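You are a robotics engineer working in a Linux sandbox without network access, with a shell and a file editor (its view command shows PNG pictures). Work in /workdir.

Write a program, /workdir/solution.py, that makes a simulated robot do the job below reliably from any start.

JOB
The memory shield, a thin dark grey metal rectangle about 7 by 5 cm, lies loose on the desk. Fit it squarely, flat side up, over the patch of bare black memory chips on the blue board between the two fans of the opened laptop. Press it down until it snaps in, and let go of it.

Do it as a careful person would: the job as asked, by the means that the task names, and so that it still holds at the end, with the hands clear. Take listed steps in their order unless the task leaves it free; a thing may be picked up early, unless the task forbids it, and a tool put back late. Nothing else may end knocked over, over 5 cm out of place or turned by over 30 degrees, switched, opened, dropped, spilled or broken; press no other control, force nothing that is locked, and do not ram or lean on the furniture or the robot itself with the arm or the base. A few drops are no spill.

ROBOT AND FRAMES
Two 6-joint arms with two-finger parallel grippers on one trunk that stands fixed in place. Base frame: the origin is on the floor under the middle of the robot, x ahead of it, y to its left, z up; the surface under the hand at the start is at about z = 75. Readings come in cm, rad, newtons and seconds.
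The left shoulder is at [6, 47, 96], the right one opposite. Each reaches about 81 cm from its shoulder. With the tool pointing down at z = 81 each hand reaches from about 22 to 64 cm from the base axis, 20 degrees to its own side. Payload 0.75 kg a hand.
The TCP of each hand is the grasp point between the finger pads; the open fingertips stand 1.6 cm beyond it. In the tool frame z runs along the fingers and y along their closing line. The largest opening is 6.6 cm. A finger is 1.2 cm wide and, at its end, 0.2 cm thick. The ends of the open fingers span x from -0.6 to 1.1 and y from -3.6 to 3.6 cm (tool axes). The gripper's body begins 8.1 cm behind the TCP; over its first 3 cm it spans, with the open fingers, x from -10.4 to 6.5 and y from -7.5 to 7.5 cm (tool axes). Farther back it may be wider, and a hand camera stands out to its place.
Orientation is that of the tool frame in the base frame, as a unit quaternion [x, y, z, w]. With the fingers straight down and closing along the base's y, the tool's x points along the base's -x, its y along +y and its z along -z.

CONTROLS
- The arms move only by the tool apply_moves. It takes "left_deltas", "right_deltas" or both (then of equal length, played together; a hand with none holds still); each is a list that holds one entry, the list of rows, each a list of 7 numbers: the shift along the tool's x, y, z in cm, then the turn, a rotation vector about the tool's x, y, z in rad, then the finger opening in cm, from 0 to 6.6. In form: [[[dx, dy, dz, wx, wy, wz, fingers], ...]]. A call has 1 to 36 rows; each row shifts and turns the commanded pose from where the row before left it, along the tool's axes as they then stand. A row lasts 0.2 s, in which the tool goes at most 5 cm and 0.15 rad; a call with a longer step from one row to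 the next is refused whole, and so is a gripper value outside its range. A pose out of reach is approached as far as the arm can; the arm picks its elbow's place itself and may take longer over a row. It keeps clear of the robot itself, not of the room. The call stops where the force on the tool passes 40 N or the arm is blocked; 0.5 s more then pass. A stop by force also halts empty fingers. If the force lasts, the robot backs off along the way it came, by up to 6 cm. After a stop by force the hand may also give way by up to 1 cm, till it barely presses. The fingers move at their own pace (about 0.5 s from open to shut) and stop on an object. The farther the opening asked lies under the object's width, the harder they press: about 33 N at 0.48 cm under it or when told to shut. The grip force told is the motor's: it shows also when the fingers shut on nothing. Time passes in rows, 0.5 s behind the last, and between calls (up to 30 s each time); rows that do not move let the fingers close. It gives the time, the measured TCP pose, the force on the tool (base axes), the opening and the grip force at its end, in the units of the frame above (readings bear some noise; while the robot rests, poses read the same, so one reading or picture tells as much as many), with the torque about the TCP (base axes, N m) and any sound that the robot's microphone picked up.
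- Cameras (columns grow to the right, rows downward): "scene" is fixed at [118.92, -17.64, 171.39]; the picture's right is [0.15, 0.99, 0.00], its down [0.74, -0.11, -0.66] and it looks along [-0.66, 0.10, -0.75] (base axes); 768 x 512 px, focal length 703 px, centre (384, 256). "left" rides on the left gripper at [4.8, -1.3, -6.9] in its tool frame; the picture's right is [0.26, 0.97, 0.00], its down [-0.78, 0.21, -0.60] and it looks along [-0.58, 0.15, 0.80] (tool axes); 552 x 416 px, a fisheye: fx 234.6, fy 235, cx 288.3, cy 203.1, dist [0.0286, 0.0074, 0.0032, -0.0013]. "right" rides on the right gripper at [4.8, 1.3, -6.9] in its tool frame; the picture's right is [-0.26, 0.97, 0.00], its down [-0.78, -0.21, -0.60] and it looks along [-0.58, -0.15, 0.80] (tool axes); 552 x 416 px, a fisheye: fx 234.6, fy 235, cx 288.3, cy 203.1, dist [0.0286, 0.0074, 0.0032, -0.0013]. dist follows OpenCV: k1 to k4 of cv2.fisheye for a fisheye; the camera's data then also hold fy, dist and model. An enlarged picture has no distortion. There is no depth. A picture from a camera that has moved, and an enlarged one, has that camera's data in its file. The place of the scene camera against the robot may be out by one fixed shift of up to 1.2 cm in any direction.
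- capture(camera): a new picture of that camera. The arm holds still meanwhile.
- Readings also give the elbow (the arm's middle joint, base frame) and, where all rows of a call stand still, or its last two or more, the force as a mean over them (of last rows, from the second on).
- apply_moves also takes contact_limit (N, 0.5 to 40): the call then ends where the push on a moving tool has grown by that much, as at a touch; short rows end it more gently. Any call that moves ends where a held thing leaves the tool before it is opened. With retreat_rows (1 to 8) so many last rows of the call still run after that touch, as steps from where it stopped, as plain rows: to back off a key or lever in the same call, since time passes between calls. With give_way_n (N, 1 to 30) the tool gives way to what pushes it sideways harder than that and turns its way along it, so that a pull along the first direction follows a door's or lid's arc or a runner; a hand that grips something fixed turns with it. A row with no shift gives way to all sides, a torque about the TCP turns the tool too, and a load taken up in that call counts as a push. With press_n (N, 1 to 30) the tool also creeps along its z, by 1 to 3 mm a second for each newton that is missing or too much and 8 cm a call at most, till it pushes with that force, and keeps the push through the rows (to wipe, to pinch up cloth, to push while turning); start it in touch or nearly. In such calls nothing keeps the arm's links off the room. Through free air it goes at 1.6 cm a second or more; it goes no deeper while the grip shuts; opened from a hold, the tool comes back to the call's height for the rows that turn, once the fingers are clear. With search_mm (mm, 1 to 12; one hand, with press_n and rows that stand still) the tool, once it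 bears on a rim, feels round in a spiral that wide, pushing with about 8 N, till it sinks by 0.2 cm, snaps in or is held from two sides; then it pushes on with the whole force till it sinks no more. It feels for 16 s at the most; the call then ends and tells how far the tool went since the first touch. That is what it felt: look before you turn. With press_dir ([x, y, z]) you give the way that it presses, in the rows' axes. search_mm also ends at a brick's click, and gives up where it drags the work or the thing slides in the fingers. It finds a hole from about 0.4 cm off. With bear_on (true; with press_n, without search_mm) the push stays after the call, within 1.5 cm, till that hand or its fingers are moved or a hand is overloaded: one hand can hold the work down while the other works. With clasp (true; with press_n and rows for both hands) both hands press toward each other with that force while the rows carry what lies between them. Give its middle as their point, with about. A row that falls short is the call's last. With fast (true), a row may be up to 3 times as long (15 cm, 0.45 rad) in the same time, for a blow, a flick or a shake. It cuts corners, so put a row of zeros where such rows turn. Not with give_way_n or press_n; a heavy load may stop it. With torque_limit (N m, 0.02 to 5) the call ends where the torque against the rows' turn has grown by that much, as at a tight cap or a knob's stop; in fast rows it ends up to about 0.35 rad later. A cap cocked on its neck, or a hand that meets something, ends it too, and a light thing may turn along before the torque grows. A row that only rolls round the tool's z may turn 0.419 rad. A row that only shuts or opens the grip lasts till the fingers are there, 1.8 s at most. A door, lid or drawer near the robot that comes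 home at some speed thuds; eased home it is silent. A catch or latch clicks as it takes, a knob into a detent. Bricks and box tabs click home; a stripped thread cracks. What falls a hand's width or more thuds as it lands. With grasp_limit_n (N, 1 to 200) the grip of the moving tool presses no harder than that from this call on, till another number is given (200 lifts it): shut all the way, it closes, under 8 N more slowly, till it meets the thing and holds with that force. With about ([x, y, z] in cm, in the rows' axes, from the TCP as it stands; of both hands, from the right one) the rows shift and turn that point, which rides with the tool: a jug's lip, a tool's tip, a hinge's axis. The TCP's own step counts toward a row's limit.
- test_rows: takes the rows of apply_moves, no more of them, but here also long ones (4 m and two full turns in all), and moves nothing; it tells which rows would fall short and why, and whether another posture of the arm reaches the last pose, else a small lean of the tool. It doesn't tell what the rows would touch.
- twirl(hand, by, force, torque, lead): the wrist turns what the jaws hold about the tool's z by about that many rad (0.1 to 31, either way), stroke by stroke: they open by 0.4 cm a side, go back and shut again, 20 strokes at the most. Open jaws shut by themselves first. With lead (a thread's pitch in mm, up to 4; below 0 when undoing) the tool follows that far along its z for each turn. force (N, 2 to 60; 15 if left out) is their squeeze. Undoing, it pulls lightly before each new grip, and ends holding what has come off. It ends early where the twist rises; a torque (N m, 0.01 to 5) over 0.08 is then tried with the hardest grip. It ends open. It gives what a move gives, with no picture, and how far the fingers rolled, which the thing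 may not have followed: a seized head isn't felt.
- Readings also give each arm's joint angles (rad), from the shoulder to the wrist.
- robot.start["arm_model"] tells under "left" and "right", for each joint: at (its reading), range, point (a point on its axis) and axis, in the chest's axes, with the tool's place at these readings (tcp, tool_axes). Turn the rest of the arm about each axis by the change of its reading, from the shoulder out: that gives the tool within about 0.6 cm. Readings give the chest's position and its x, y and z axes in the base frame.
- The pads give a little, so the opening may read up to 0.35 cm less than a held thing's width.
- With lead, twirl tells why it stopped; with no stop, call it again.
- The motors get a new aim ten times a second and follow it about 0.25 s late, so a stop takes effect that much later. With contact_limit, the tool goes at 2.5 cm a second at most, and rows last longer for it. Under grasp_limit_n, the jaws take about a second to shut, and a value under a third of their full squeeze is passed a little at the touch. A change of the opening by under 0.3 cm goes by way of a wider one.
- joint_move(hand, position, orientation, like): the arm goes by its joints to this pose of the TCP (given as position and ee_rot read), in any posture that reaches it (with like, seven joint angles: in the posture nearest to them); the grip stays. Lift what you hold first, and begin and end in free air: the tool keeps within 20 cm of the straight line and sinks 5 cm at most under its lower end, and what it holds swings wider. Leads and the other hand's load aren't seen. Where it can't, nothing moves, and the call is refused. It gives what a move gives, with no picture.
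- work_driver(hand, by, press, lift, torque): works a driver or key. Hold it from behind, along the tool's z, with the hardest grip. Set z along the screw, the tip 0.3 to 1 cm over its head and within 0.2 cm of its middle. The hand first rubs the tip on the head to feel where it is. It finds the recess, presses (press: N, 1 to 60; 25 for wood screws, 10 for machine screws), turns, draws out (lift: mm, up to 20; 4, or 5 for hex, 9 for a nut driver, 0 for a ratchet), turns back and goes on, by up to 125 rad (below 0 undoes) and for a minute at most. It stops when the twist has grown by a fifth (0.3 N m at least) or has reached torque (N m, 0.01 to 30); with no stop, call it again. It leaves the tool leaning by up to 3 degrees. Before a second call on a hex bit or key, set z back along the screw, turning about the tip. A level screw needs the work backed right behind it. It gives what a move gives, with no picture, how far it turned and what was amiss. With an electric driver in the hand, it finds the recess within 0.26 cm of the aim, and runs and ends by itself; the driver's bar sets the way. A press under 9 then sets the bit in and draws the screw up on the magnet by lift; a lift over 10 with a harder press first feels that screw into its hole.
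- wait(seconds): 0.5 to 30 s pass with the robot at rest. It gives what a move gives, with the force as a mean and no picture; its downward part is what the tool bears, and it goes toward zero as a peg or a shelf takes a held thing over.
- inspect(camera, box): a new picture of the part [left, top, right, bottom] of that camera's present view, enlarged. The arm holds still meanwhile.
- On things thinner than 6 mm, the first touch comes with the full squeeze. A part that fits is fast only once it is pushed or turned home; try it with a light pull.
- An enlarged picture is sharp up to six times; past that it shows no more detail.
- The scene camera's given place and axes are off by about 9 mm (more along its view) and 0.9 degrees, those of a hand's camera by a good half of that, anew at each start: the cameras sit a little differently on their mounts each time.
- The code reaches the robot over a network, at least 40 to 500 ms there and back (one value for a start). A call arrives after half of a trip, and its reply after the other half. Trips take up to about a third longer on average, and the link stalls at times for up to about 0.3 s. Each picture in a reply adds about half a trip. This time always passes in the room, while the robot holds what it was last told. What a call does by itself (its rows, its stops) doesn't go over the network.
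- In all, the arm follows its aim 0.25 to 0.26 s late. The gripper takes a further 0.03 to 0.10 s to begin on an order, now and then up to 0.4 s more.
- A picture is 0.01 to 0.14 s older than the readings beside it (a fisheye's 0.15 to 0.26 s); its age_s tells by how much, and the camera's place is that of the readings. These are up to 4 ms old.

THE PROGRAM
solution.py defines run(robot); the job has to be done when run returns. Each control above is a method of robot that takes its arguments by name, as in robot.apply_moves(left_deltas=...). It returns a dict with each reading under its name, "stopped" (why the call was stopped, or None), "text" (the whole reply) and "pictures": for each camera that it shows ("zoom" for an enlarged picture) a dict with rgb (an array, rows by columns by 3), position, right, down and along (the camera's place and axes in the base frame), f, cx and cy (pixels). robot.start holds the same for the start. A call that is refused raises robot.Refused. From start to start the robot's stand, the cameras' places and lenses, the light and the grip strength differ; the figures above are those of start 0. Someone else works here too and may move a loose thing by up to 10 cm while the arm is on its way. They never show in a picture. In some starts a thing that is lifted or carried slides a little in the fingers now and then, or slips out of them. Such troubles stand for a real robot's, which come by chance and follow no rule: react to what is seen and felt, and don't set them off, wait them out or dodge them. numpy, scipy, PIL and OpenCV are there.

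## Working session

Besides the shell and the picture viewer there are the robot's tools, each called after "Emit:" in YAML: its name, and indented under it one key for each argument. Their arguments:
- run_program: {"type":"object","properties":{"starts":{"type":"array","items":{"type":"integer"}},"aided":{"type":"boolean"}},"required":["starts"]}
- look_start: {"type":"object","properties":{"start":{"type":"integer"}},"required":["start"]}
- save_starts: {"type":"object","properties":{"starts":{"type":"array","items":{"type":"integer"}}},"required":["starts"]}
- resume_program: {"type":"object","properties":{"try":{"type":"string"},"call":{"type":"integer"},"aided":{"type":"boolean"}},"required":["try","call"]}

Start 0 reads:
time_s: 0.0
left_position: [34.82, 6.66, 103.85]
left_ee_rot: [0.001, 1.0, 0.006, -0.004]
left_force: [-0.2, 0.8, -0.9]
left_torque: [-0.01, -0.03, 0.0]
left_grip_width: 6.61
left_finger_force: 0.0
left_joint angles: [0.951, 0.529, 0.0, 0.876, 0.0, 1.751, 0.949]
left_elbow: [18.08, 30.67, 118.95]
right_position: [31.73, -15.64, 102.63]
right_ee_rot: [0.0, 1.0, -0.003, -0.003]
right_force: [0.4, -0.1, 0.0]
right_torque: [-0.01, 0.04, -0.01]
right_grip_width: 6.61
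right_finger_force: 0.0
right_joint angles: [0.883, 0.166, 0.0, 1.471, 0.002, 1.513, 0.881]
right_elbow: [12.86, -38.51, 124.91]
chest position: [-0.01, 0.0, 96.01]
chest axes: [[1.0, -0.0002, 0.0], [0.0002, 1.0, 0.0], [0.0, 0.0, 1.0]]
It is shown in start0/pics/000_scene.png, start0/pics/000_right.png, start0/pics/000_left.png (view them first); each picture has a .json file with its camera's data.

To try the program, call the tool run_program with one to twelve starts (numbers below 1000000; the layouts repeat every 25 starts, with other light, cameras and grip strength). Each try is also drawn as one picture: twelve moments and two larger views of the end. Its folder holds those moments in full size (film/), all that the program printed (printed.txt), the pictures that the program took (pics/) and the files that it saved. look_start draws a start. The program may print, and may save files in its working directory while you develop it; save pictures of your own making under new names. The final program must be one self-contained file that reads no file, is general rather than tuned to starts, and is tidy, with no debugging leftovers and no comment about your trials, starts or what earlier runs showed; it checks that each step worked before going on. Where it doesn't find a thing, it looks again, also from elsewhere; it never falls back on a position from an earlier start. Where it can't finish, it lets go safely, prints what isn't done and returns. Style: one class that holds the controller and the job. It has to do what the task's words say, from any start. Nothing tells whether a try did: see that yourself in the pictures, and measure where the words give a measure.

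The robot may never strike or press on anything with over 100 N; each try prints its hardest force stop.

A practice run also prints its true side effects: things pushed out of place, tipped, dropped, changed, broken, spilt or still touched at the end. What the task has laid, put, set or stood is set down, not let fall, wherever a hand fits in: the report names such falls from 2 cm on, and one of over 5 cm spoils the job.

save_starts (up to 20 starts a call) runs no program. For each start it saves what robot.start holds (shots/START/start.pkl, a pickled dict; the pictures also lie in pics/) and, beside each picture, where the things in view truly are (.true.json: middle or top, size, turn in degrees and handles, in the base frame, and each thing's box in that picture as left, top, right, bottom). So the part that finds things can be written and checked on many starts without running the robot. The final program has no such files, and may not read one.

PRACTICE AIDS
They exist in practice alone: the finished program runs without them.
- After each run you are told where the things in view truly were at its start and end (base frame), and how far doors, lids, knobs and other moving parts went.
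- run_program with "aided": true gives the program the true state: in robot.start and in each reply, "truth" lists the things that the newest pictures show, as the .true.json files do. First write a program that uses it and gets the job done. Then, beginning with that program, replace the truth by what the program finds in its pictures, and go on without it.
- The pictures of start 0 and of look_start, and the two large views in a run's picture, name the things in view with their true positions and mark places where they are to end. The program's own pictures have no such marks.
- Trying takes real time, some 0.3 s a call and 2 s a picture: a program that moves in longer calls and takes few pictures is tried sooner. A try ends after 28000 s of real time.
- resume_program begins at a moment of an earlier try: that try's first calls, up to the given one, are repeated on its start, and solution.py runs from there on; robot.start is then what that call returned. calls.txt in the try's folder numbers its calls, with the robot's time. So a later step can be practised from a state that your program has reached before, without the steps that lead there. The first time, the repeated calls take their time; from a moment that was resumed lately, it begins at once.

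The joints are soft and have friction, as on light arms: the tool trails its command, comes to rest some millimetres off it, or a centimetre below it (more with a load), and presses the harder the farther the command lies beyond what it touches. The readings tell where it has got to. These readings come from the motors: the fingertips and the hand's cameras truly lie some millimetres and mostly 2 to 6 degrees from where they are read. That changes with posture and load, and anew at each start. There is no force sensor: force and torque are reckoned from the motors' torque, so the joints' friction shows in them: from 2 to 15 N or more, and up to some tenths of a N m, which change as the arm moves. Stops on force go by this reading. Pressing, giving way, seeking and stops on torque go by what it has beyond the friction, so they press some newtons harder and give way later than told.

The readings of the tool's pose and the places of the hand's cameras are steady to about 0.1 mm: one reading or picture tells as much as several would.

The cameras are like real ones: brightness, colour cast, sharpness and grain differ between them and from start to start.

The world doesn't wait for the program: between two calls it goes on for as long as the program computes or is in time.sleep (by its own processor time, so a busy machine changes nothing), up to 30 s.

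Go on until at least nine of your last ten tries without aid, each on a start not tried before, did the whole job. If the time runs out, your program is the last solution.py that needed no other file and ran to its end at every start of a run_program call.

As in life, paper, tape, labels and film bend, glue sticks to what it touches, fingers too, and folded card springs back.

```bash
cd /workdir; ls -laR . | head -50; cat start0/pics/*.json; nproc; free -g; python3 -c "import cv2, scipy, numpy; print(cv2.__version__, scipy.__version__, numpy.__version__)"
```

```text
.:
total 16
drwxr-xr-x  4 agent agent 4096 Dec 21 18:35 .
drwxr-xr-x 22 root  root  4096 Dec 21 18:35 ..
drwxr-xr-x  2 agent agent 4096 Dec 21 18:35 pics
drwxr-xr-x  3 agent agent 4096 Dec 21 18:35 start0

./pics:
total 8
drwxr-xr-x 2 agent agent 4096 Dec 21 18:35 .
drwxr-xr-x 4 agent agent 4096 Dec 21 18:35 ..

./start0:
total 12
drwxr-xr-x 3 agent agent 4096 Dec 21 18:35 .
drwxr-xr-x 4 agent agent 4096 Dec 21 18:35 ..
drwxr-xr-x 2 agent agent 4096 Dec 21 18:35 pics

./start0/pics:
total 1196
drwxr-xr-x 2 agent agent   4096 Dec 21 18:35 .
drwxr-xr-x 3 agent agent   4096 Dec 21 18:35 ..
-rw-r--r-- 1 agent agent    269 Jan  1  1970 000_left.json
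-rw-r--r-- 1 agent agent 311379 Jan  1  1970 000_left.png
-rw-r--r-- 1 agent agent    275 Jan  1  1970 000_right.json
-rw-r--r-- 1 agent agent 315164 Jan  1  1970 000_right.png
-rw-r--r-- 1 agent agent    197 Jan  1  1970 000_scene.json
-rw-r--r-- 1 agent agent 570305 Jan  1  1970 000_scene.png
{"position": [30.1, 5.27, 110.78], "right": [-0.255, 0.9669, 0.0147], "down": [0.7805, 0.1968, 0.5935], "along": [0.5709, 0.1627, -0.8047], "f": 234.6, "cx": 288.3, "cy": 203.1, "fy": 235.0, "dist": [0.0286, 0.0074, 0.0032, -0.0013], "model": "fisheye", "age_s": 0.199}{"position": [27.08, -14.31, 109.53], "right": [0.2556, 0.9667, -0.0065], "down": [0.7797, -0.2022, 0.5925], "along": [0.5715, -0.1566, -0.8055], "f": 234.6, "cx": 288.3, "cy": 203.1, "fy": 235.0, "dist": [0.0286, 0.0074, 0.0032, -0.0013], "model": "fisheye", "age_s": 0.179}{"position": [118.92, -17.64, 171.39], "right": [0.1512, 0.9885, 0.0], "down": [0.7393, -0.1131, -0.6639], "along": [-0.6562, 0.1004, -0.7479], "f": 703.4, "cx": 384.0, "cy": 256.0, "age_s": 0.124}2
               total        used        free      shared  buff/cache   available
Mem:               3           0           3           0           0           3
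Swap:              0           0           0
4.12.0 1.16.1 2.3.5
```

View /workdir/start0/pics/000_scene.png

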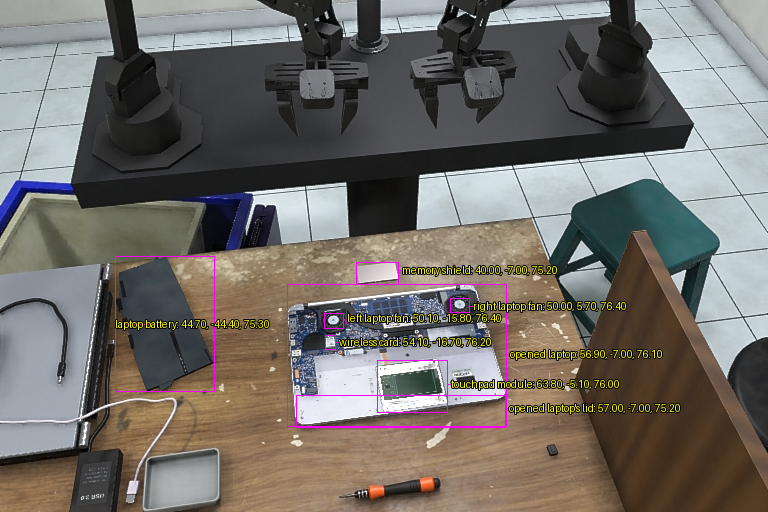

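View /workdir/start0/pics/000_right.png

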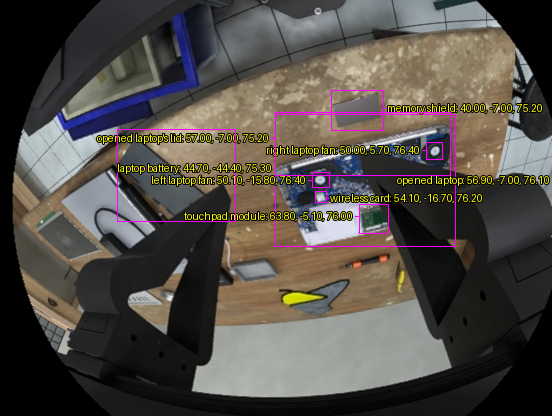

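View /workdir/start0/pics/000_left.png

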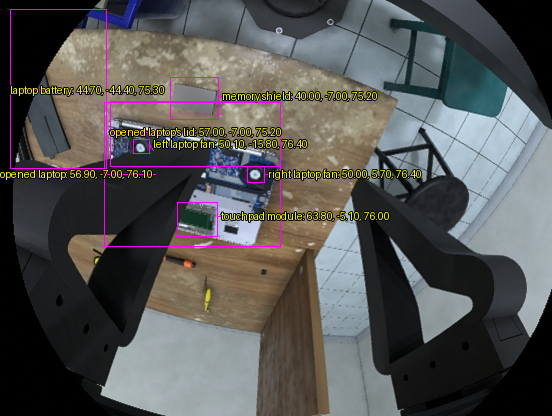

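Emit:
save_starts:
  starts: [0,1,2,3,4,5,6,7,8,9,10,11,12,13,14,15,16,17,18,19]

```text
shots/0: start.pkl, pics/000_scene.true.json, pics/000_right.true.json, pics/000_left.true.json
shots/1: start.pkl, pics/000_scene.true.json, pics/000_right.true.json, pics/000_left.true.json
shots/2: start.pkl, pics/000_scene.true.json, pics/000_right.true.json, pics/000_left.true.json
shots/3: start.pkl, pics/000_scene.true.json, pics/000_right.true.json, pics/000_left.true.json
shots/4: start.pkl, pics/000_scene.true.json, pics/000_right.true.json, pics/000_left.true.json
shots/5: start.pkl, pics/000_scene.true.json, pics/000_right.true.json, pics/000_left.true.json
shots/6: start.pkl, pics/000_scene.true.json, pics/000_right.true.json, pics/000_left.true.json
shots/7: start.pkl, pics/000_scene.true.json, pics/000_right.true.json, pics/000_left.true.json
shots/8: start.pkl, pics/000_scene.true.json, pics/000_right.true.json, pics/000_left.true.json
shots/9: start.pkl, pics/000_scene.true.json, pics/000_right.true.json, pics/000_left.true.json
shots/10: start.pkl, pics/000_scene.true.json, pics/000_right.true.json, pics/000_left.true.json
shots/11: start.pkl, pics/000_scene.true.json, pics/000_right.true.json, pics/000_left.true.json
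shots/12: start.pkl, pics/000_scene.true.json, pics/000_right.true.json, pics/000_left.true.json
shots/13: start.pkl, pics/000_scene.true.json, pics/000_right.true.json, pics/000_left.true.json
shots/14: start.pkl, pics/000_scene.true.json, pics/000_right.true.json, pics/000_left.true.json
shots/15: start.pkl, pics/000_scene.true.json, pics/000_right.true.json, pics/000_left.true.json
shots/16: start.pkl, pics/000_scene.true.json, pics/000_right.true.json, pics/000_left.true.json
shots/17: start.pkl, pics/000_scene.true.json, pics/000_right.true.json, pics/000_left.true.json
shots/18: start.pkl, pics/000_scene.true.json, pics/000_right.true.json, pics/000_left.true.json
shots/19: start.pkl, pics/000_scene.true.json, pics/000_right.true.json, pics/000_left.true.json
```

```bash
cd /workdir; ls -R shots | head -40; cat shots/0/pics/*scene*.true.json
```

```text
shots:
0
1
10
11
12
13
14
15
16
17
18
19
2
3
4
5
6
7
8
9

shots/0:
pics
start.pkl

shots/0/pics:
000_left.json
000_left.png
000_left.true.json
000_right.json
000_right.png
000_right.true.json
000_scene.json
000_scene.png
000_scene.true.json

shots/1:
pics
start.pkl
{"time_s": 0.0, "things": [{"name": "opened laptop", "centre": [56.9, -7.0, 76.1], "size": [32.5, 22.6, 1.0], "yaw": 90.0, "tilt": 0, "foot_top_z": [75.6, 76.6], "box": [287, 284, 506, 426]}, {"name": "memory shield", "centre": [40.0, -7.0, 75.2], "size": [7.1, 3.9, 0.4], "yaw": -90.0, "tilt": 0, "foot_top_z": [75.0, 75.4], "box": [356, 262, 398, 284]}, {"name": "right laptop fan", "centre": [50.0, 5.7, 76.4], "moves": "turns", "axis": [0.0, 0.0, 1.0], "pivot": [50.0, 5.7, 76.3], "now": -0.0, "shut_open": [0.0, 360.0], "box": [450, 298, 469, 312]}, {"name": "left laptop fan", "centre": [50.1, -15.8, 76.4], "moves": "turns", "axis": [0.0, 0.0, 1.0], "pivot":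 [50.1, -15.8, 76.3], "now": -0.0, "shut_open": [0.0, 360.0], "box": [324, 313, 343, 328]}, {"name": "wireless card", "centre": [54.1, -16.7, 76.2], "size": [1.5, 2.5, 0.2], "yaw": 90.0, "tilt": 0, "foot_top_z": [76.1, 76.4], "box": [325, 335, 335, 349]}, {"name": "opened laptop's lid", "centre": [57.0, -7.0, 75.2], "handles": [[68.2, -7.0, 75.2]], "moves": "turns", "axis": [0.0, 1.0, 0.0], "pivot": [45.7, -7.0, 75.5], "now": -0.0, "shut_open": [0.0, 130.0], "box": [296, 395, 505, 427]}, {"name": "touchpad module", "centre": [63.8, -5.1, 76.0], "size": [9.8, 8.0, 0.2], "yaw": 90.0, "tilt": 0, "foot_top_z": [75.9, 76.1], "box": [377, 360, 447, 412]}, {"name": "laptop battery", "centre": [44.7, -44.4, 75.3], "size": [28.1, 12.2, 0.6], "yaw": -166.0, "tilt": 0, "foot_top_z": [75.0, 75.6], "box": [115, 256, 214, 391]}]}
```

Emit:
save_starts:
  starts: [20,21,22,23,24,25,26,27,28,29,30,31,32,33,34,35,36,37,38,39]

```text
shots/20: start.pkl, pics/000_scene.true.json, pics/000_right.true.json, pics/000_left.true.json
shots/21: start.pkl, pics/000_scene.true.json, pics/000_right.true.json, pics/000_left.true.json
shots/22: start.pkl, pics/000_scene.true.json, pics/000_right.true.json, pics/000_left.true.json
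shots/23: start.pkl, pics/000_scene.true.json, pics/000_right.true.json, pics/000_left.true.json
shots/24: start.pkl, pics/000_scene.true.json, pics/000_right.true.json, pics/000_left.true.json
shots/25: start.pkl, pics/000_scene.true.json, pics/000_right.true.json, pics/000_left.true.json
shots/26: start.pkl, pics/000_scene.true.json, pics/000_right.true.json, pics/000_left.true.json
shots/27: start.pkl, pics/000_scene.true.json, pics/000_right.true.json, pics/000_left.true.json
shots/28: start.pkl, pics/000_scene.true.json, pics/000_right.true.json, pics/000_left.true.json
shots/29: start.pkl, pics/000_scene.true.json, pics/000_right.true.json, pics/000_left.true.json
shots/30: start.pkl, pics/000_scene.true.json, pics/000_right.true.json, pics/000_left.true.json
shots/31: start.pkl, pics/000_scene.true.json, pics/000_right.true.json, pics/000_left.true.json
shots/32: start.pkl, pics/000_scene.true.json, pics/000_right.true.json, pics/000_left.true.json
shots/33: start.pkl, pics/000_scene.true.json, pics/000_right.true.json, pics/000_left.true.json
shots/34: start.pkl, pics/000_scene.true.json, pics/000_right.true.json, pics/000_left.true.json
shots/35: start.pkl, pics/000_scene.true.json, pics/000_right.true.json, pics/000_left.true.json
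shots/36: start.pkl, pics/000_scene.true.json, pics/000_right.true.json, pics/000_left.true.json
shots/37: start.pkl, pics/000_scene.true.json, pics/000_right.true.json, pics/000_left.true.json
shots/38: start.pkl, pics/000_scene.true.json, pics/000_right.true.json, pics/000_left.true.json
shots/39: start.pkl, pics/000_scene.true.json, pics/000_right.true.json, pics/000_left.true.json
```

```bash
cd /workdir; cat > tab.py <<'E'
import json,pickle,glob,numpy as np
for s in range(40):
    try: t=json.load(open(f'shots/{s}/pics/000_scene.true.json'))
    except: continue
    d={x['name']:x for x in t['things']}
    st=pickle.load(open(f'shots/{s}/start.pkl','rb'))
    sh=d.get('memory shield',{}); lp=d.get('opened laptop',{})
    print(s,'sh',sh.get('centre'),sh.get('size'),sh.get('yaw'),sh.get('tilt'),'lap',lp.get('centre'),lp.get('yaw'),lp.get('size'),'fans',d.get('left laptop fan',{}).get('centre'),d.get('right laptop fan',{}).get('centre'), [k for k in d if k not in ('memory shield','opened laptop','left laptop fan','right laptop fan','wireless card',"opened laptop's lid",'touchpad module')])
st=pickle.load(open('shots/0/start.pkl','rb'))
for k,v in st.items():
    if k!='pictures': print(k,v)
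print({k:{a:(b if a!='rgb' else b.shape) for a,b in v.items()} for k,v in st['pictures'].items()})
E
python3 tab.py
```

```text
0 sh [40.0, -7.0, 75.2] [7.1, 3.9, 0.4] -90.0 0 lap [56.9, -7.0, 76.1] 90.0 [32.5, 22.6, 1.0] fans [50.1, -15.8, 76.4] [50.0, 5.7, 76.4] ['laptop battery']
1 sh [30.0, -2.0, 75.2] [7.1, 3.9, 0.4] -90.0 0 lap [46.9, -2.0, 76.1] 90.0 [32.5, 22.6, 1.0] fans [40.1, -10.8, 76.4] [40.0, 10.7, 76.4] ['laptop battery', "drive's plug"]
2 sh [35.0, -2.0, 75.2] [7.1, 3.9, 0.4] -90.0 0 lap [51.9, -2.0, 76.1] 90.0 [32.5, 22.6, 1.0] fans [45.1, -10.8, 76.4] [45.0, 10.7, 76.4] ['laptop battery', "drive's plug", 'drive lead', "adapter's barrel plug", 'USB cable', 'grey parts tray']
3 sh [40.0, -7.0, 75.2] [7.1, 3.9, 0.4] -90.0 0 lap [56.9, -7.0, 76.1] 90.0 [32.5, 22.6, 1.0] fans [50.1, -15.8, 76.4] [50.0, 5.7, 76.4] ['laptop battery', "drive's plug"]
4 sh [30.0, -2.0, 75.2] [7.1, 3.9, 0.4] -90.0 0 lap [46.9, -2.0, 76.1] 90.0 [32.5, 22.6, 1.0] fans [40.1, -10.8, 76.4] [40.0, 10.7, 76.4] ['laptop battery', "drive's plug", 'drive lead', 'USB cable', 'grey parts tray', "adapter's barrel plug", 'USB plug', 'portable hard drive', 'adapter lead']
5 sh [35.0, -2.0, 75.2] [7.1, 3.9, 0.4] -90.0 0 lap [51.9, -2.0, 76.1] 90.0 [32.5, 22.6, 1.0] fans [45.1, -10.8, 76.4] [45.0, 10.7, 76.4] ['laptop battery', "drive's plug", 'drive lead', "adapter's barrel plug", 'USB cable', 'grey parts tray', 'adapter lead', 'USB plug', 'portable hard drive']
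6 sh [40.0, -7.0, 75.2] [7.1, 3.9, 0.4] -90.0 0 lap [56.9, -7.0, 76.1] 90.0 [32.5, 22.6, 1.0] fans [50.1, -15.8, 76.4] [50.0, 5.7, 76.4] ['laptop battery', "drive's plug", 'drive lead', "adapter's barrel plug", 'USB cable', 'grey parts tray', 'adapter lead', 'USB plug', 'portable hard drive']
7 sh [30.0, -2.0, 75.2] [7.1, 3.9, 0.4] -90.0 0 lap [46.9, -2.0, 76.1] 90.0 [32.5, 22.6, 1.0] fans [40.1, -10.8, 76.4] [40.0, 10.7, 76.4] ['laptop battery', 'grey parts tray', "drive's plug", 'precision screwdriver', 'drive lead', 'USB cable', "screwdriver's swivel cap", 'USB plug', "adapter's barrel plug"]
8 sh [35.0, -2.0, 75.2] [7.1, 3.9, 0.4] -90.0 0 lap [51.9, -2.0, 76.1] 90.0 [32.5, 22.6, 1.0] fans [45.1, -10.8, 76.4] [45.0, 10.7, 76.4] ['laptop battery', "drive's plug", 'drive lead', 'USB cable', "adapter's barrel plug", 'grey parts tray']
9 sh [40.0, -7.0, 75.2] [7.1, 3.9, 0.4] -90.0 0 lap [56.9, -7.0, 76.1] 90.0 [32.5, 22.6, 1.0] fans [50.1, -15.8, 76.4] [50.0, 5.7, 76.4] ['laptop battery', "drive's plug", 'drive lead', 'USB cable', "adapter's barrel plug", 'grey parts tray', 'adapter lead', 'USB plug', 'portable hard drive']
10 sh [30.0, -2.0, 75.2] [7.1, 3.9, 0.4] -90.0 0 lap [46.9, -2.0, 76.1] 90.0 [32.5, 22.6, 1.0] fans [40.1, -10.8, 76.4] [40.0, 10.7, 76.4] ['laptop battery', "drive's plug", 'drive lead', 'grey parts tray', 'USB cable', "adapter's barrel plug", 'hinge cover', 'USB plug', 'precision screwdriver']
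11 sh [35.0, -2.0, 75.2] [7.1, 3.9, 0.4] -90.0 0 lap [51.9, -2.0, 76.1] 90.0 [32.5, 22.6, 1.0] fans [45.1, -10.8, 76.4] [45.0, 10.7, 76.4] ['laptop battery', "drive's plug"]
12 sh [35.0, -2.0, 75.2] [7.1, 3.9, 0.4] -90.0 0 lap [51.9, -2.0, 76.1] 90.0 [32.5, 22.6, 1.0] fans [45.1, -10.8, 76.4] [45.0, 10.7, 76.4] ['laptop battery', "drive's plug", 'drive lead', "adapter's barrel plug", 'USB cable', 'grey parts tray', 'adapter lead']
13 sh [35.0, -2.0, 75.2] [7.1, 3.9, 0.4] -90.0 0 lap [51.9, -2.0, 76.1] 90.0 [32.5, 22.6, 1.0] fans [45.1, -10.8, 76.4] [45.0, 10.7, 76.4] ['laptop battery', "drive's plug", 'grey parts tray', 'drive lead', 'USB cable', "adapter's barrel plug", 'precision screwdriver', 'USB plug', "screwdriver's swivel cap"]
14 sh [35.0, -2.0, 75.2] [7.1, 3.9, 0.4] -90.0 0 lap [51.9, -2.0, 76.1] 90.0 [32.5, 22.6, 1.0] fans [45.1, -10.8, 76.4] [45.0, 10.7, 76.4] ['laptop battery', "drive's plug", 'hinge cover', "screwdriver's swivel cap", 'grey parts tray', 'drive lead', 'precision screwdriver', 'USB cable', "adapter's barrel plug"]
15 sh [35.0, -2.0, 75.2] [7.1, 3.9, 0.4] -90.0 0 lap [51.9, -2.0, 76.1] 90.0 [32.5, 22.6, 1.0] fans [45.1, -10.8, 76.4] [45.0, 10.7, 76.4] ['laptop battery', "drive's plug", 'drive lead', 'USB cable', 'grey parts tray', "adapter's barrel plug", 'USB plug', 'hinge cover', 'portable hard drive']
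16 sh [35.0, -2.0, 75.2] [7.1, 3.9, 0.4] -90.0 0 lap [51.9, -2.0, 76.1] 90.0 [32.5, 22.6, 1.0] fans [45.1, -10.8, 76.4] [45.0, 10.7, 76.4] ['laptop battery', "drive's plug", 'drive lead', 'grey parts tray', 'USB cable', "adapter's barrel plug", 'precision screwdriver']
17 sh [35.0, -2.0, 75.2] [7.1, 3.9, 0.4] -90.0 0 lap [51.9, -2.0, 76.1] 90.0 [32.5, 22.6, 1.0] fans [45.1, -10.8, 76.4] [45.0, 10.7, 76.4] ['laptop battery', "drive's plug", 'hinge cover', 'drive lead', 'grey parts tray', 'USB cable', "adapter's barrel plug", "screwdriver's swivel cap", 'precision screwdriver']
18 sh [35.0, -2.0, 75.2] [7.1, 3.9, 0.4] -90.0 0 lap [51.9, -2.0, 76.1] 90.0 [32.5, 22.6, 1.0] fans [45.1, -10.8, 76.4] [45.0, 10.7, 76.4] ['laptop battery', 'hinge cover', "drive's plug", 'drive lead', "adapter's barrel plug", 'USB cable', 'grey parts tray']
19 sh [35.0, -2.0, 75.2] [7.1, 3.9, 0.4] -90.0 0 lap [51.9, -2.0, 76.1] 90.0 [32.5, 22.6, 1.0] fans [45.1, -10.8, 76.4] [45.0, 10.7, 76.4] ['laptop battery', "drive's plug", 'drive lead', 'USB cable', 'grey parts tray', "adapter's barrel plug", 'precision screwdriver', 'adapter lead', 'USB plug']
20 sh [35.0, -2.0, 75.2] [7.1, 3.9, 0.4] -90.0 0 lap [51.9, -2.0, 76.1] 90.0 [32.5, 22.6, 1.0] fans [45.1, -10.8, 76.4] [45.0, 10.7, 76.4] ['laptop battery', "drive's plug", 'hinge cover']
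21 sh [35.0, -2.0, 75.2] [7.1, 3.9, 0.4] -90.0 0 lap [51.9, -2.0, 76.1] 90.0 [32.5, 22.6, 1.0] fans [45.1, -10.8, 76.4] [45.0, 10.7, 76.4] ['laptop battery', "drive's plug", 'drive lead', 'USB cable', "adapter's barrel plug", 'grey parts tray', 'hinge cover', 'USB plug', 'adapter lead']
22 sh [35.0, -2.0, 75.2] [7.1, 3.9, 0.4] -90.0 0 lap [51.9, -2.0, 76.1] 90.0 [32.5, 22.6, 1.0] fans [45.1, -10.8, 76.4] [45.0, 10.7, 76.4] ['laptop battery', "drive's plug", 'hinge cover', 'drive lead', "adapter's barrel plug", 'USB cable', 'grey parts tray', 'adapter lead', "screwdriver's swivel cap"]
23 sh [35.0, -2.0, 75.2] [7.1, 3.9, 0.4] -90.0 0 lap [51.9, -2.0, 76.1] 90.0 [32.5, 22.6, 1.0] fans [45.1, -10.8, 76.4] [45.0, 10.7, 76.4] ['laptop battery', "drive's plug", 'hinge cover', 'drive lead', "adapter's barrel plug", 'USB cable', 'grey parts tray', 'adapter lead']
24 sh [35.0, -2.0, 75.2] [7.1, 3.9, 0.4] -90.0 0 lap [51.9, -2.0, 76.1] 90.0 [32.5, 22.6, 1.0] fans [45.1, -10.8, 76.4] [45.0, 10.7, 76.4] ['laptop battery', "drive's plug", 'hinge cover', 'drive lead', 'USB cable', 'grey parts tray', "screwdriver's swivel cap", 'precision screwdriver']
25 sh [40.0, -7.0, 75.2] [7.1, 3.9, 0.4] -90.0 0 lap [56.9, -7.0, 76.1] 90.0 [32.5, 22.6, 1.0] fans [50.1, -15.8, 76.4] [50.0, 5.7, 76.4] ['laptop battery', "drive's plug", 'drive lead', 'USB cable', 'adapter lead', 'grey parts tray', 'USB plug', 'old laptop lid', 'old laptop']
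26 sh [30.0, -2.0, 75.2] [7.1, 3.9, 0.4] -90.0 0 lap [46.9, -2.0, 76.1] 90.0 [32.5, 22.6, 1.0] fans [40.1, -10.8, 76.4] [40.0, 10.7, 76.4] ['laptop battery', "drive's plug", 'grey parts tray', 'drive lead', 'USB cable', "adapter's barrel plug", 'precision screwdriver', 'USB plug', 'hinge cover']
27 sh [35.0, -2.0, 75.2] [7.1, 3.9, 0.4] -90.0 0 lap [51.9, -2.0, 76.1] 90.0 [32.5, 22.6, 1.0] fans [45.1, -10.8, 76.4] [45.0, 10.7, 76.4] ['laptop battery', "drive's plug", 'drive lead', 'grey parts tray', 'USB cable', "adapter's barrel plug", 'precision screwdriver']
28 sh [40.0, -7.0, 75.2] [7.1, 3.9, 0.4] -90.0 0 lap [56.9, -7.0, 76.1] 90.0 [32.5, 22.6, 1.0] fans [50.1, -15.8, 76.4] [50.0, 5.7, 76.4] ['laptop battery', "drive's plug"]
29 sh [30.0, -2.0, 75.2] [7.1, 3.9, 0.4] -90.0 0 lap [46.9, -2.0, 76.1] 90.0 [32.5, 22.6, 1.0] fans [40.1, -10.8, 76.4] [40.0, 10.7, 76.4] ['laptop battery', 'hinge cover', "drive's plug", "screwdriver's swivel cap", 'grey parts tray', 'drive lead', 'precision screwdriver', 'USB cable', "adapter's barrel plug"]
30 sh [35.0, -2.0, 75.2] [7.1, 3.9, 0.4] -90.0 0 lap [51.9, -2.0, 76.1] 90.0 [32.5, 22.6, 1.0] fans [45.1, -10.8, 76.4] [45.0, 10.7, 76.4] ['laptop battery', 'hinge cover']
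31 sh [40.0, -7.0, 75.2] [7.1, 3.9, 0.4] -90.0 0 lap [56.9, -7.0, 76.1] 90.0 [32.5, 22.6, 1.0] fans [50.1, -15.8, 76.4] [50.0, 5.7, 76.4] ['laptop battery', "drive's plug", 'drive lead', 'USB cable', 'adapter lead', 'grey parts tray', 'old laptop lid', 'old laptop', 'USB plug']
32 sh [30.0, -2.0, 75.2] [7.1, 3.9, 0.4] -90.0 0 lap [46.9, -2.0, 76.1] 90.0 [32.5, 22.6, 1.0] fans [40.1, -10.8, 76.4] [40.0, 10.7, 76.4] ['laptop battery', "drive's plug", 'hinge cover']
33 sh [35.0, -2.0, 75.2] [7.1, 3.9, 0.4] -90.0 0 lap [51.9, -2.0, 76.1] 90.0 [32.5, 22.6, 1.0] fans [45.1, -10.8, 76.4] [45.0, 10.7, 76.4] ['laptop battery', "drive's plug", 'drive lead', 'grey parts tray', 'USB cable', 'precision screwdriver']
34 sh [40.0, -7.0, 75.2] [7.1, 3.9, 0.4] -90.0 0 lap [56.9, -7.0, 76.1] 90.0 [32.5, 22.6, 1.0] fans [50.1, -15.8, 76.4] [50.0, 5.7, 76.4] ['laptop battery', "drive's plug"]
35 sh [30.0, -2.0, 75.2] [7.1, 3.9, 0.4] -90.0 0 lap [46.9, -2.0, 76.1] 90.0 [32.5, 22.6, 1.0] fans [40.1, -10.8, 76.4] [40.0, 10.7, 76.4] ['laptop battery', "drive's plug", 'drive lead', 'USB cable', 'grey parts tray', "adapter's barrel plug", 'USB plug', 'hinge cover', 'portable hard drive']
36 sh [35.0, -2.0, 75.2] [7.1, 3.9, 0.4] -90.0 0 lap [51.9, -2.0, 76.1] 90.0 [32.5, 22.6, 1.0] fans [45.1, -10.8, 76.4] [45.0, 10.7, 76.4] ['laptop battery', 'hinge cover', "drive's plug", 'drive lead', "adapter's barrel plug", "screwdriver's swivel cap", 'USB cable']
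37 sh [35.0, -2.0, 75.2] [7.1, 3.9, 0.4] -90.0 0 lap [51.9, -2.0, 76.1] 90.0 [32.5, 22.6, 1.0] fans [45.1, -10.8, 76.4] [45.0, 10.7, 76.4] ['laptop battery', "drive's plug", 'drive lead', 'USB cable', 'grey parts tray', 'adapter lead', 'USB plug', 'old laptop', 'old laptop lid']
38 sh [35.0, -2.0, 75.2] [7.1, 3.9, 0.4] -90.0 0 lap [51.9, -2.0, 76.1] 90.0 [32.5, 22.6, 1.0] fans [45.1, -10.8, 76.4] [45.0, 10.7, 76.4] ['laptop battery', "drive's plug", 'drive lead', 'USB cable', 'grey parts tray', "adapter's barrel plug", 'precision screwdriver', 'USB plug']
39 sh [35.0, -2.0, 75.2] [7.1, 3.9, 0.4] -90.0 0 lap [51.9, -2.0, 76.1] 90.0 [32.5, 22.6, 1.0] fans [45.1, -10.8, 76.4] [45.0, 10.7, 76.4] ['laptop battery', "drive's plug", 'drive lead', "adapter's barrel plug", 'USB cable', 'grey parts tray', 'adapter lead', 'USB plug', 'portable hard drive']
stopped None
text time_s: 0.0
left_position: [34.82, 6.66, 103.85]
left_ee_rot: [0.001, 1.0, 0.006, -0.004]
left_force: [-0.2, 0.8, -0.9]
left_torque: [-0.01, -0.03, 0.0]
left_grip_width: 6.61
left_finger_force: 0.0
left_joint angles: [0.951, 0.529, 0.0, 0.876, 0.0, 1.751, 0.949]
left_elbow: [18.08, 30.67, 118.95]
right_position: [31.73, -15.64, 102.63]
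right_ee_rot: [0.0, 1.0, -0.003, -0.003]
right_force: [0.4, -0.1, 0.0]
right_torque: [-0.01, 0.04, -0.01]
right_grip_width: 6.61
right_finger_force: 0.0
right_joint angles: [0.883, 0.166, 0.0, 1.471, 0.002, 1.513, 0.881]
right_elbow: [12.86, -38.51, 124.91]
chest position: [-0.01, 0.0, 96.01]
chest axes: [[1.0, -0.0002, 0.0], [0.0002, 1.0, 0.0], [0.0, 0.0, 1.0]]
time_s 0.0
left_position [34.82, 6.66, 103.85]
left_ee_rot [0.001, 1.0, 0.006, -0.004]
left_force [-0.2, 0.8, -0.9]
left_torque [-0.01, -0.03, 0.0]
left_grip_width 6.61
left_finger_force 0.0
left_joint angles [0.951, 0.529, 0.0, 0.876, 0.0, 1.751, 0.949]
left_elbow [18.08, 30.67, 118.95]
right_position [31.73, -15.64, 102.63]
right_ee_rot [0.0, 1.0, -0.003, -0.003]
right_force [0.4, -0.1, 0.0]
right_torque [-0.01, 0.04, -0.01]
right_grip_width 6.61
right_finger_force 0.0
right_joint angles [0.883, 0.166, 0.0, 1.471, 0.002, 1.513, 0.881]
right_elbow [12.86, -38.51, 124.91]
chest position [-0.01, 0.0, 96.01]
chest axes [[1.0, -0.0002, 0.0], [0.0002, 1.0, 0.0], [0.0, 0.0, 1.0]]
arm_model {'left': {'at': [0.95086, 0.52901, 0.0, 0.8765, -0.00052, 1.75057, 0.94876], 'range': [[-3.05433, 3.05433], [-1.81514, 1.22173], [0.0, 0.0], [0.03491, 3.10669], [-3.05433, 3.05433], [-1.8326, 2.19911], [-3.05433, 3.05433]], 'point': [[6.0, 47.0, -4.8], [6.0, 47.0, 0.0], [6.0, 47.0, 0.0], [17.78, 30.5, 22.9], [29.25, 14.44, 26.19], [34.98, 6.41, 27.83], [34.89, 6.54, 17.36]], 'axis': [[0.0, 0.0, -1.0], [0.8139, 0.5811, 0.0], [0.0, 0.0, 0.0], [0.8139, 0.5811, 0.0], [-0.5731, 0.8028, -0.1646], [0.8138, 0.5811, 0.0005], [0.0079, -0.012, 0.9999]], 'slides': [False, False, False, False, False, False, False], 'tcp': [34.83, 6.65, 7.86], 'tool_axes': [[-1.0, 0.0012, 0.0072], [0.0013, 0.9999, 0.012], [-0.0071, 0.012, -0.9999]]}, 'right': {'at':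 [0.88331, 0.16581, 0.0, 1.47184, 0.00175, 1.5132, 0.88226], 'range': [[-3.05433, 3.05433], [-1.81514, 1.22173], [0.0, 0.0], [0.03491, 3.10669], [-3.05433, 3.05433], [-1.8326, 2.19911], [-3.05433, 3.05433]], 'point': [[6.0, -47.0, -4.81], [6.0, -47.0, 0.0], [6.0, -47.0, 0.0], [12.87, -38.63, 28.61], [25.54, -23.21, 27.27], [31.87, -15.5, 26.6], [31.79, -15.56, 16.13]], 'axis': [[0.0, 0.0, 1.0], [-0.7728, 0.6347, 0.0], [0.0, 0.0, 0.0], [-0.7728, 0.6347, 0.0], [0.6332, 0.7711, -0.0669], [-0.7727, 0.6347, 0.0017], [-0.0072, -0.0061, -1.0]], 'slides': [False, False, False, False, False, False, False], 'tcp': [31.73, -15.62, 6.63], 'tool_axes': [[-1.0, -0.0001, 0.0065], [-0.0002, 1.0, -0.0061], [-0.0065, -0.0061, -1.0]]}}
{'scene': {'position': array([118.92, -17.64, 171.39]), 'right': array([0.1512, 0.9885, 0.    ]), 'down': array([ 0.7393, -0.1131, -0.6639]), 'along': array([-0.6562,  0.1004, -0.7479]), 'f': 703.4, 'cx': 384.0, 'cy': 256.0, 'age_s': 0.124, 'rgb': (512, 768, 3)}, 'right': {'position': array([ 27.08, -14.31, 109.53]), 'right': array([ 0.2556,  0.9667, -0.0065]), 'down': array([ 0.7797, -0.2022,  0.5925]), 'along': array([ 0.5715, -0.1566, -0.8055]), 'f': 234.6, 'cx': 288.3, 'cy': 203.1, 'fy': 235.0, 'dist': array([ 0.0286,  0.0074,  0.0032, -0.0013]), 'model': 'fisheye', 'age_s': 0.179, 'rgb': (416, 552, 3)}, 'left': {'position': array([ 30.1 ,   5.27, 110.78]), 'right': array([-0.255 ,  0.9669,  0.0147]), 'down': array([0.7805, 0.1968, 0.5935]), 'along': array([ 0.5709,  0.1627, -0.8047]), 'f': 234.6, 'cx': 288.3, 'cy': 203.1, 'fy': 235.0, 'dist': array([ 0.0286,  0.0074,  0.0032, -0.0013]), 'model': 'fisheye', 'age_s': 0.199, 'rgb': (416, 552, 3)}}
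```

```bash
cd /workdir; mkdir -p v; cat > mont.py <<'E'
import cv2,numpy as np,sys
ims=[cv2.imread(f'shots/{s}/pics/000_scene.png') for s in range(12)]
rows=[np.hstack([cv2.resize(i,(512,341),interpolation=cv2.INTER_AREA) for i in ims[k:k+3]]) for k in range(0,12,3)]
cv2.imwrite('v/m1.png',np.vstack(rows))
i=ims[0][240:440,270:530]
cv2.imwrite('v/z0.png',cv2.resize(i,None,fx=5,fy=5,interpolation=cv2.INTER_CUBIC))
E
python3 mont.py
```

```text
(no output)
```

View /workdir/v/m1.png

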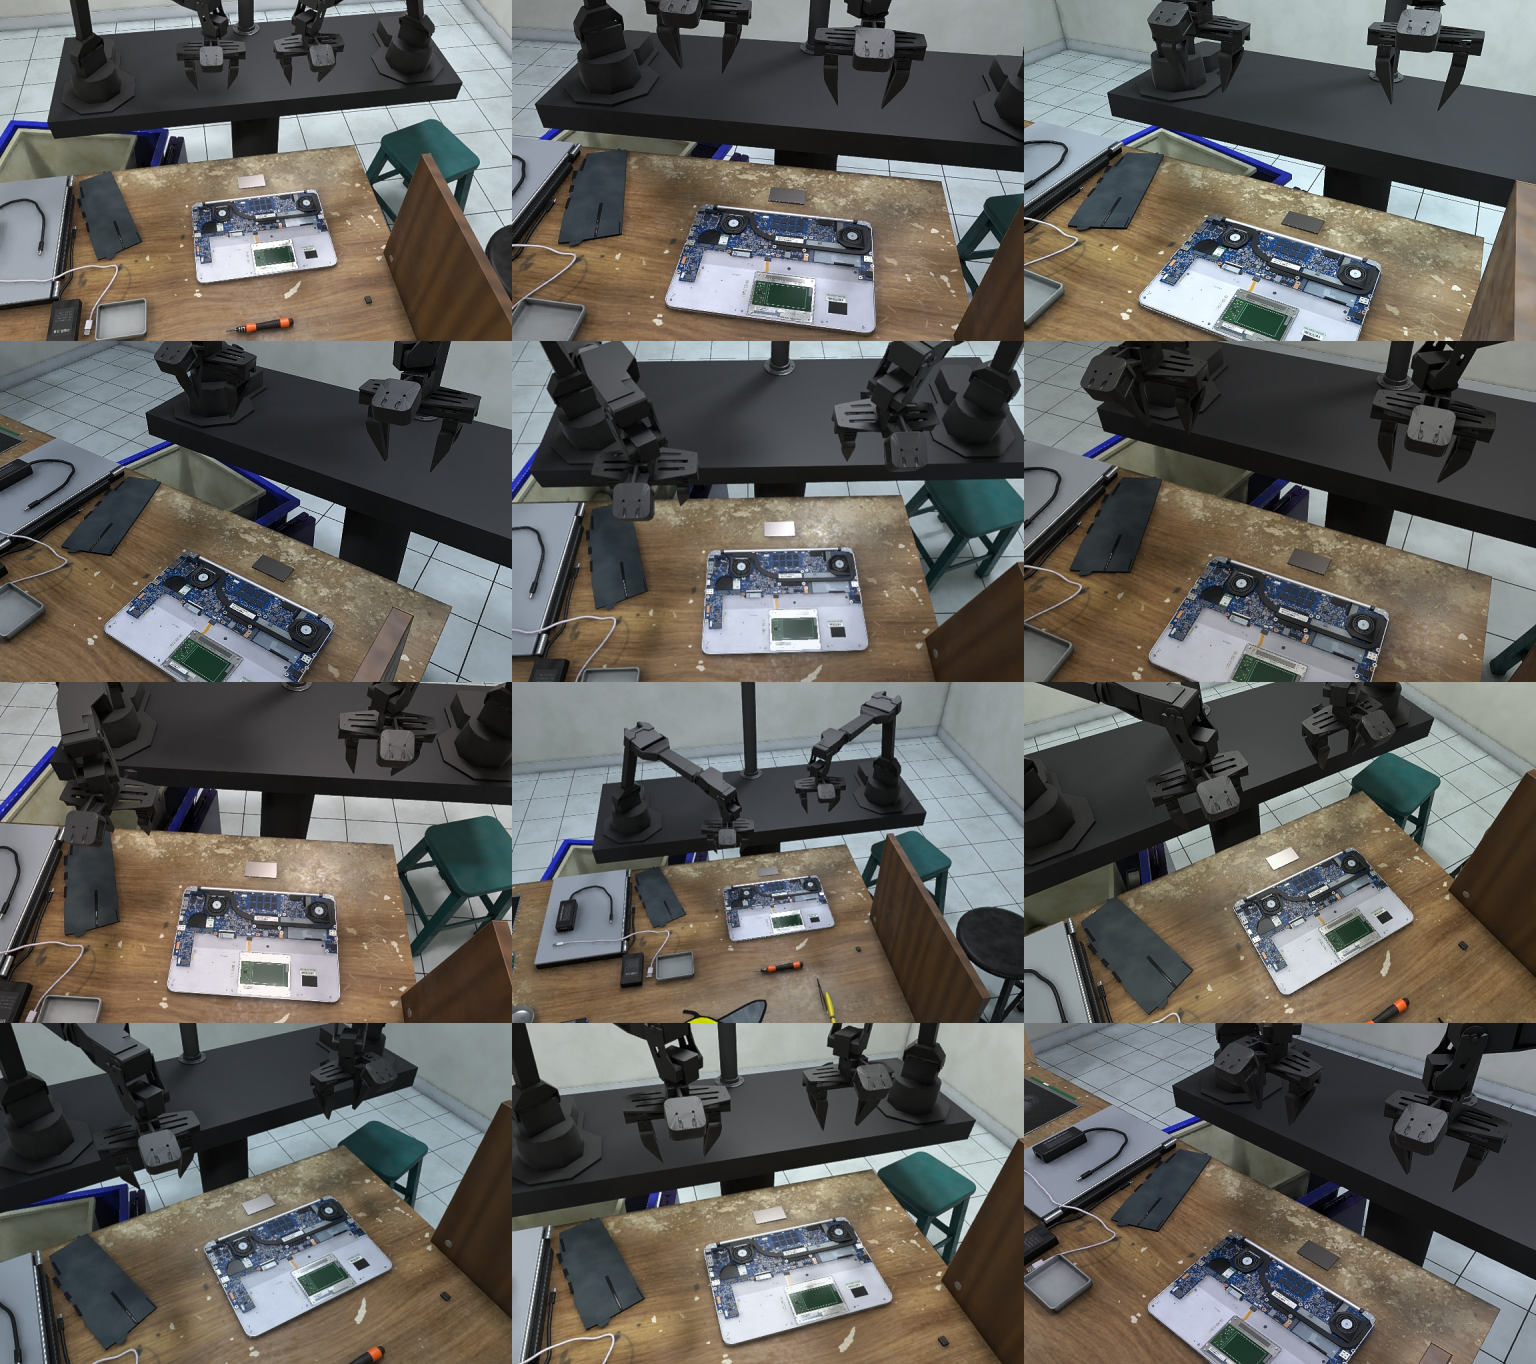

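View /workdir/v/z0.png

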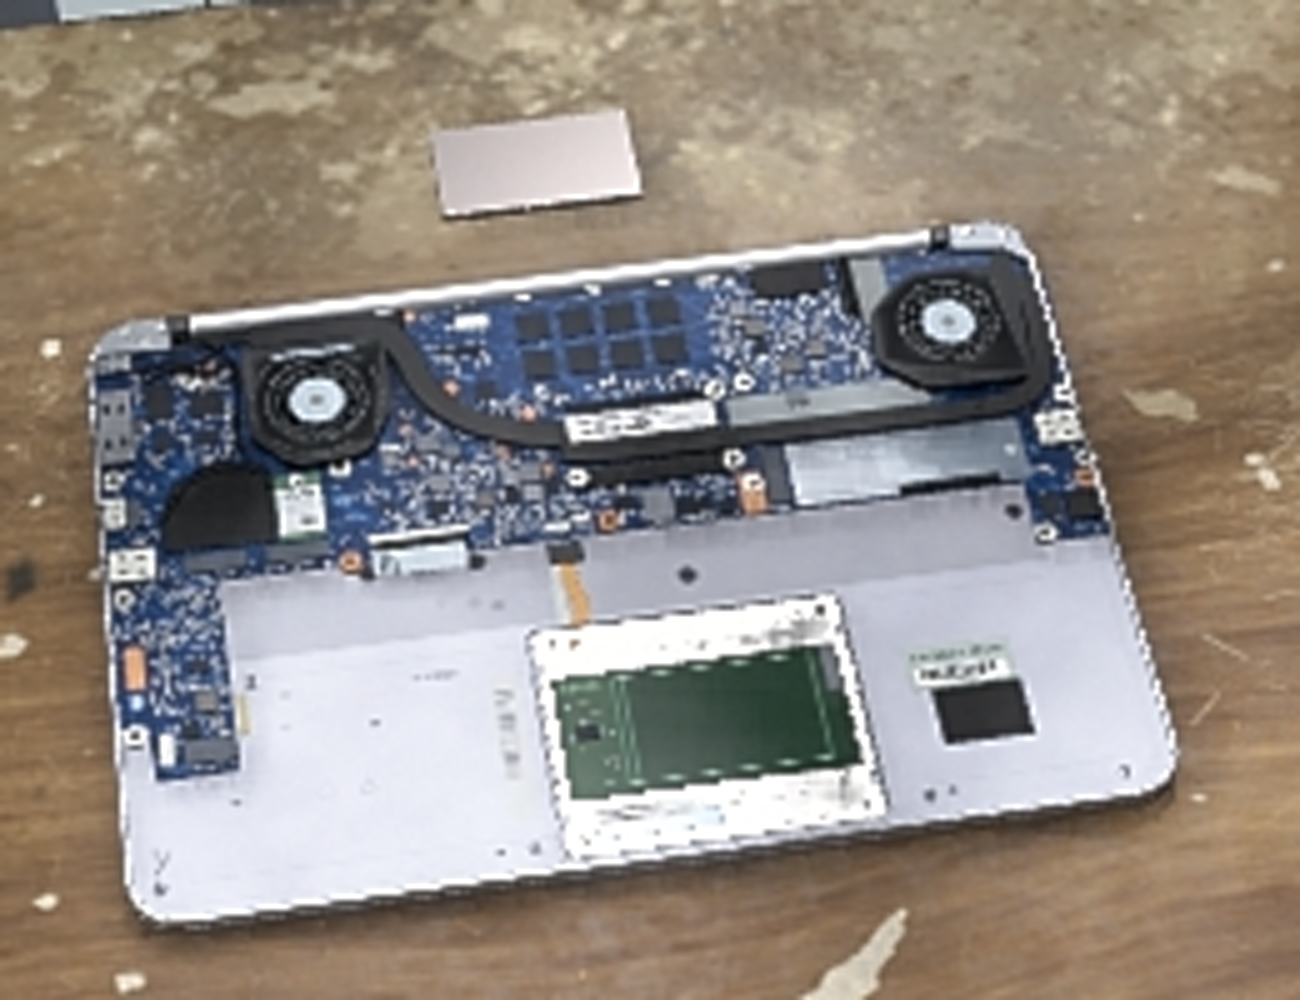

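Emit:
look_start:
  start: 2

```text
time_s: 0.0
left_position: [32.64, 13.81, 102.6]
left_ee_rot: [0.001, 1.0, 0.005, -0.003]
left_force: [0.3, -0.8, -0.2]
left_torque: [0.04, -0.01, -0.01]
left_grip_width: 6.57
left_finger_force: 0.1
left_joint angles: [0.894, 0.237, 0.0, 1.372, 0.0, 1.545, 0.892]
left_elbow: [13.77, 36.95, 123.56]
right_position: [36.82, -19.84, 101.23]
right_ee_rot: [0.0, 1.0, -0.004, -0.005]
right_force: [0.0, 0.0, -0.8]
right_torque: [0.02, 0.0, -0.01]
right_grip_width: 6.59
right_finger_force: 0.0
right_joint angles: [0.723, 0.19, 0.0, 1.487, 0.0, 1.478, 0.721]
right_elbow: [14.78, -39.51, 124.29]
chest position: [-0.01, 0.0, 96.0]
chest axes: [[1.0, -0.0002, 0.0], [0.0002, 1.0, 0.0], [0.0, 0.0, 1.0]]
pictures: runs/003_start2/pics/000_scene.png, runs/003_start2/pics/000_right.png, runs/003_start2/pics/000_left.png
```

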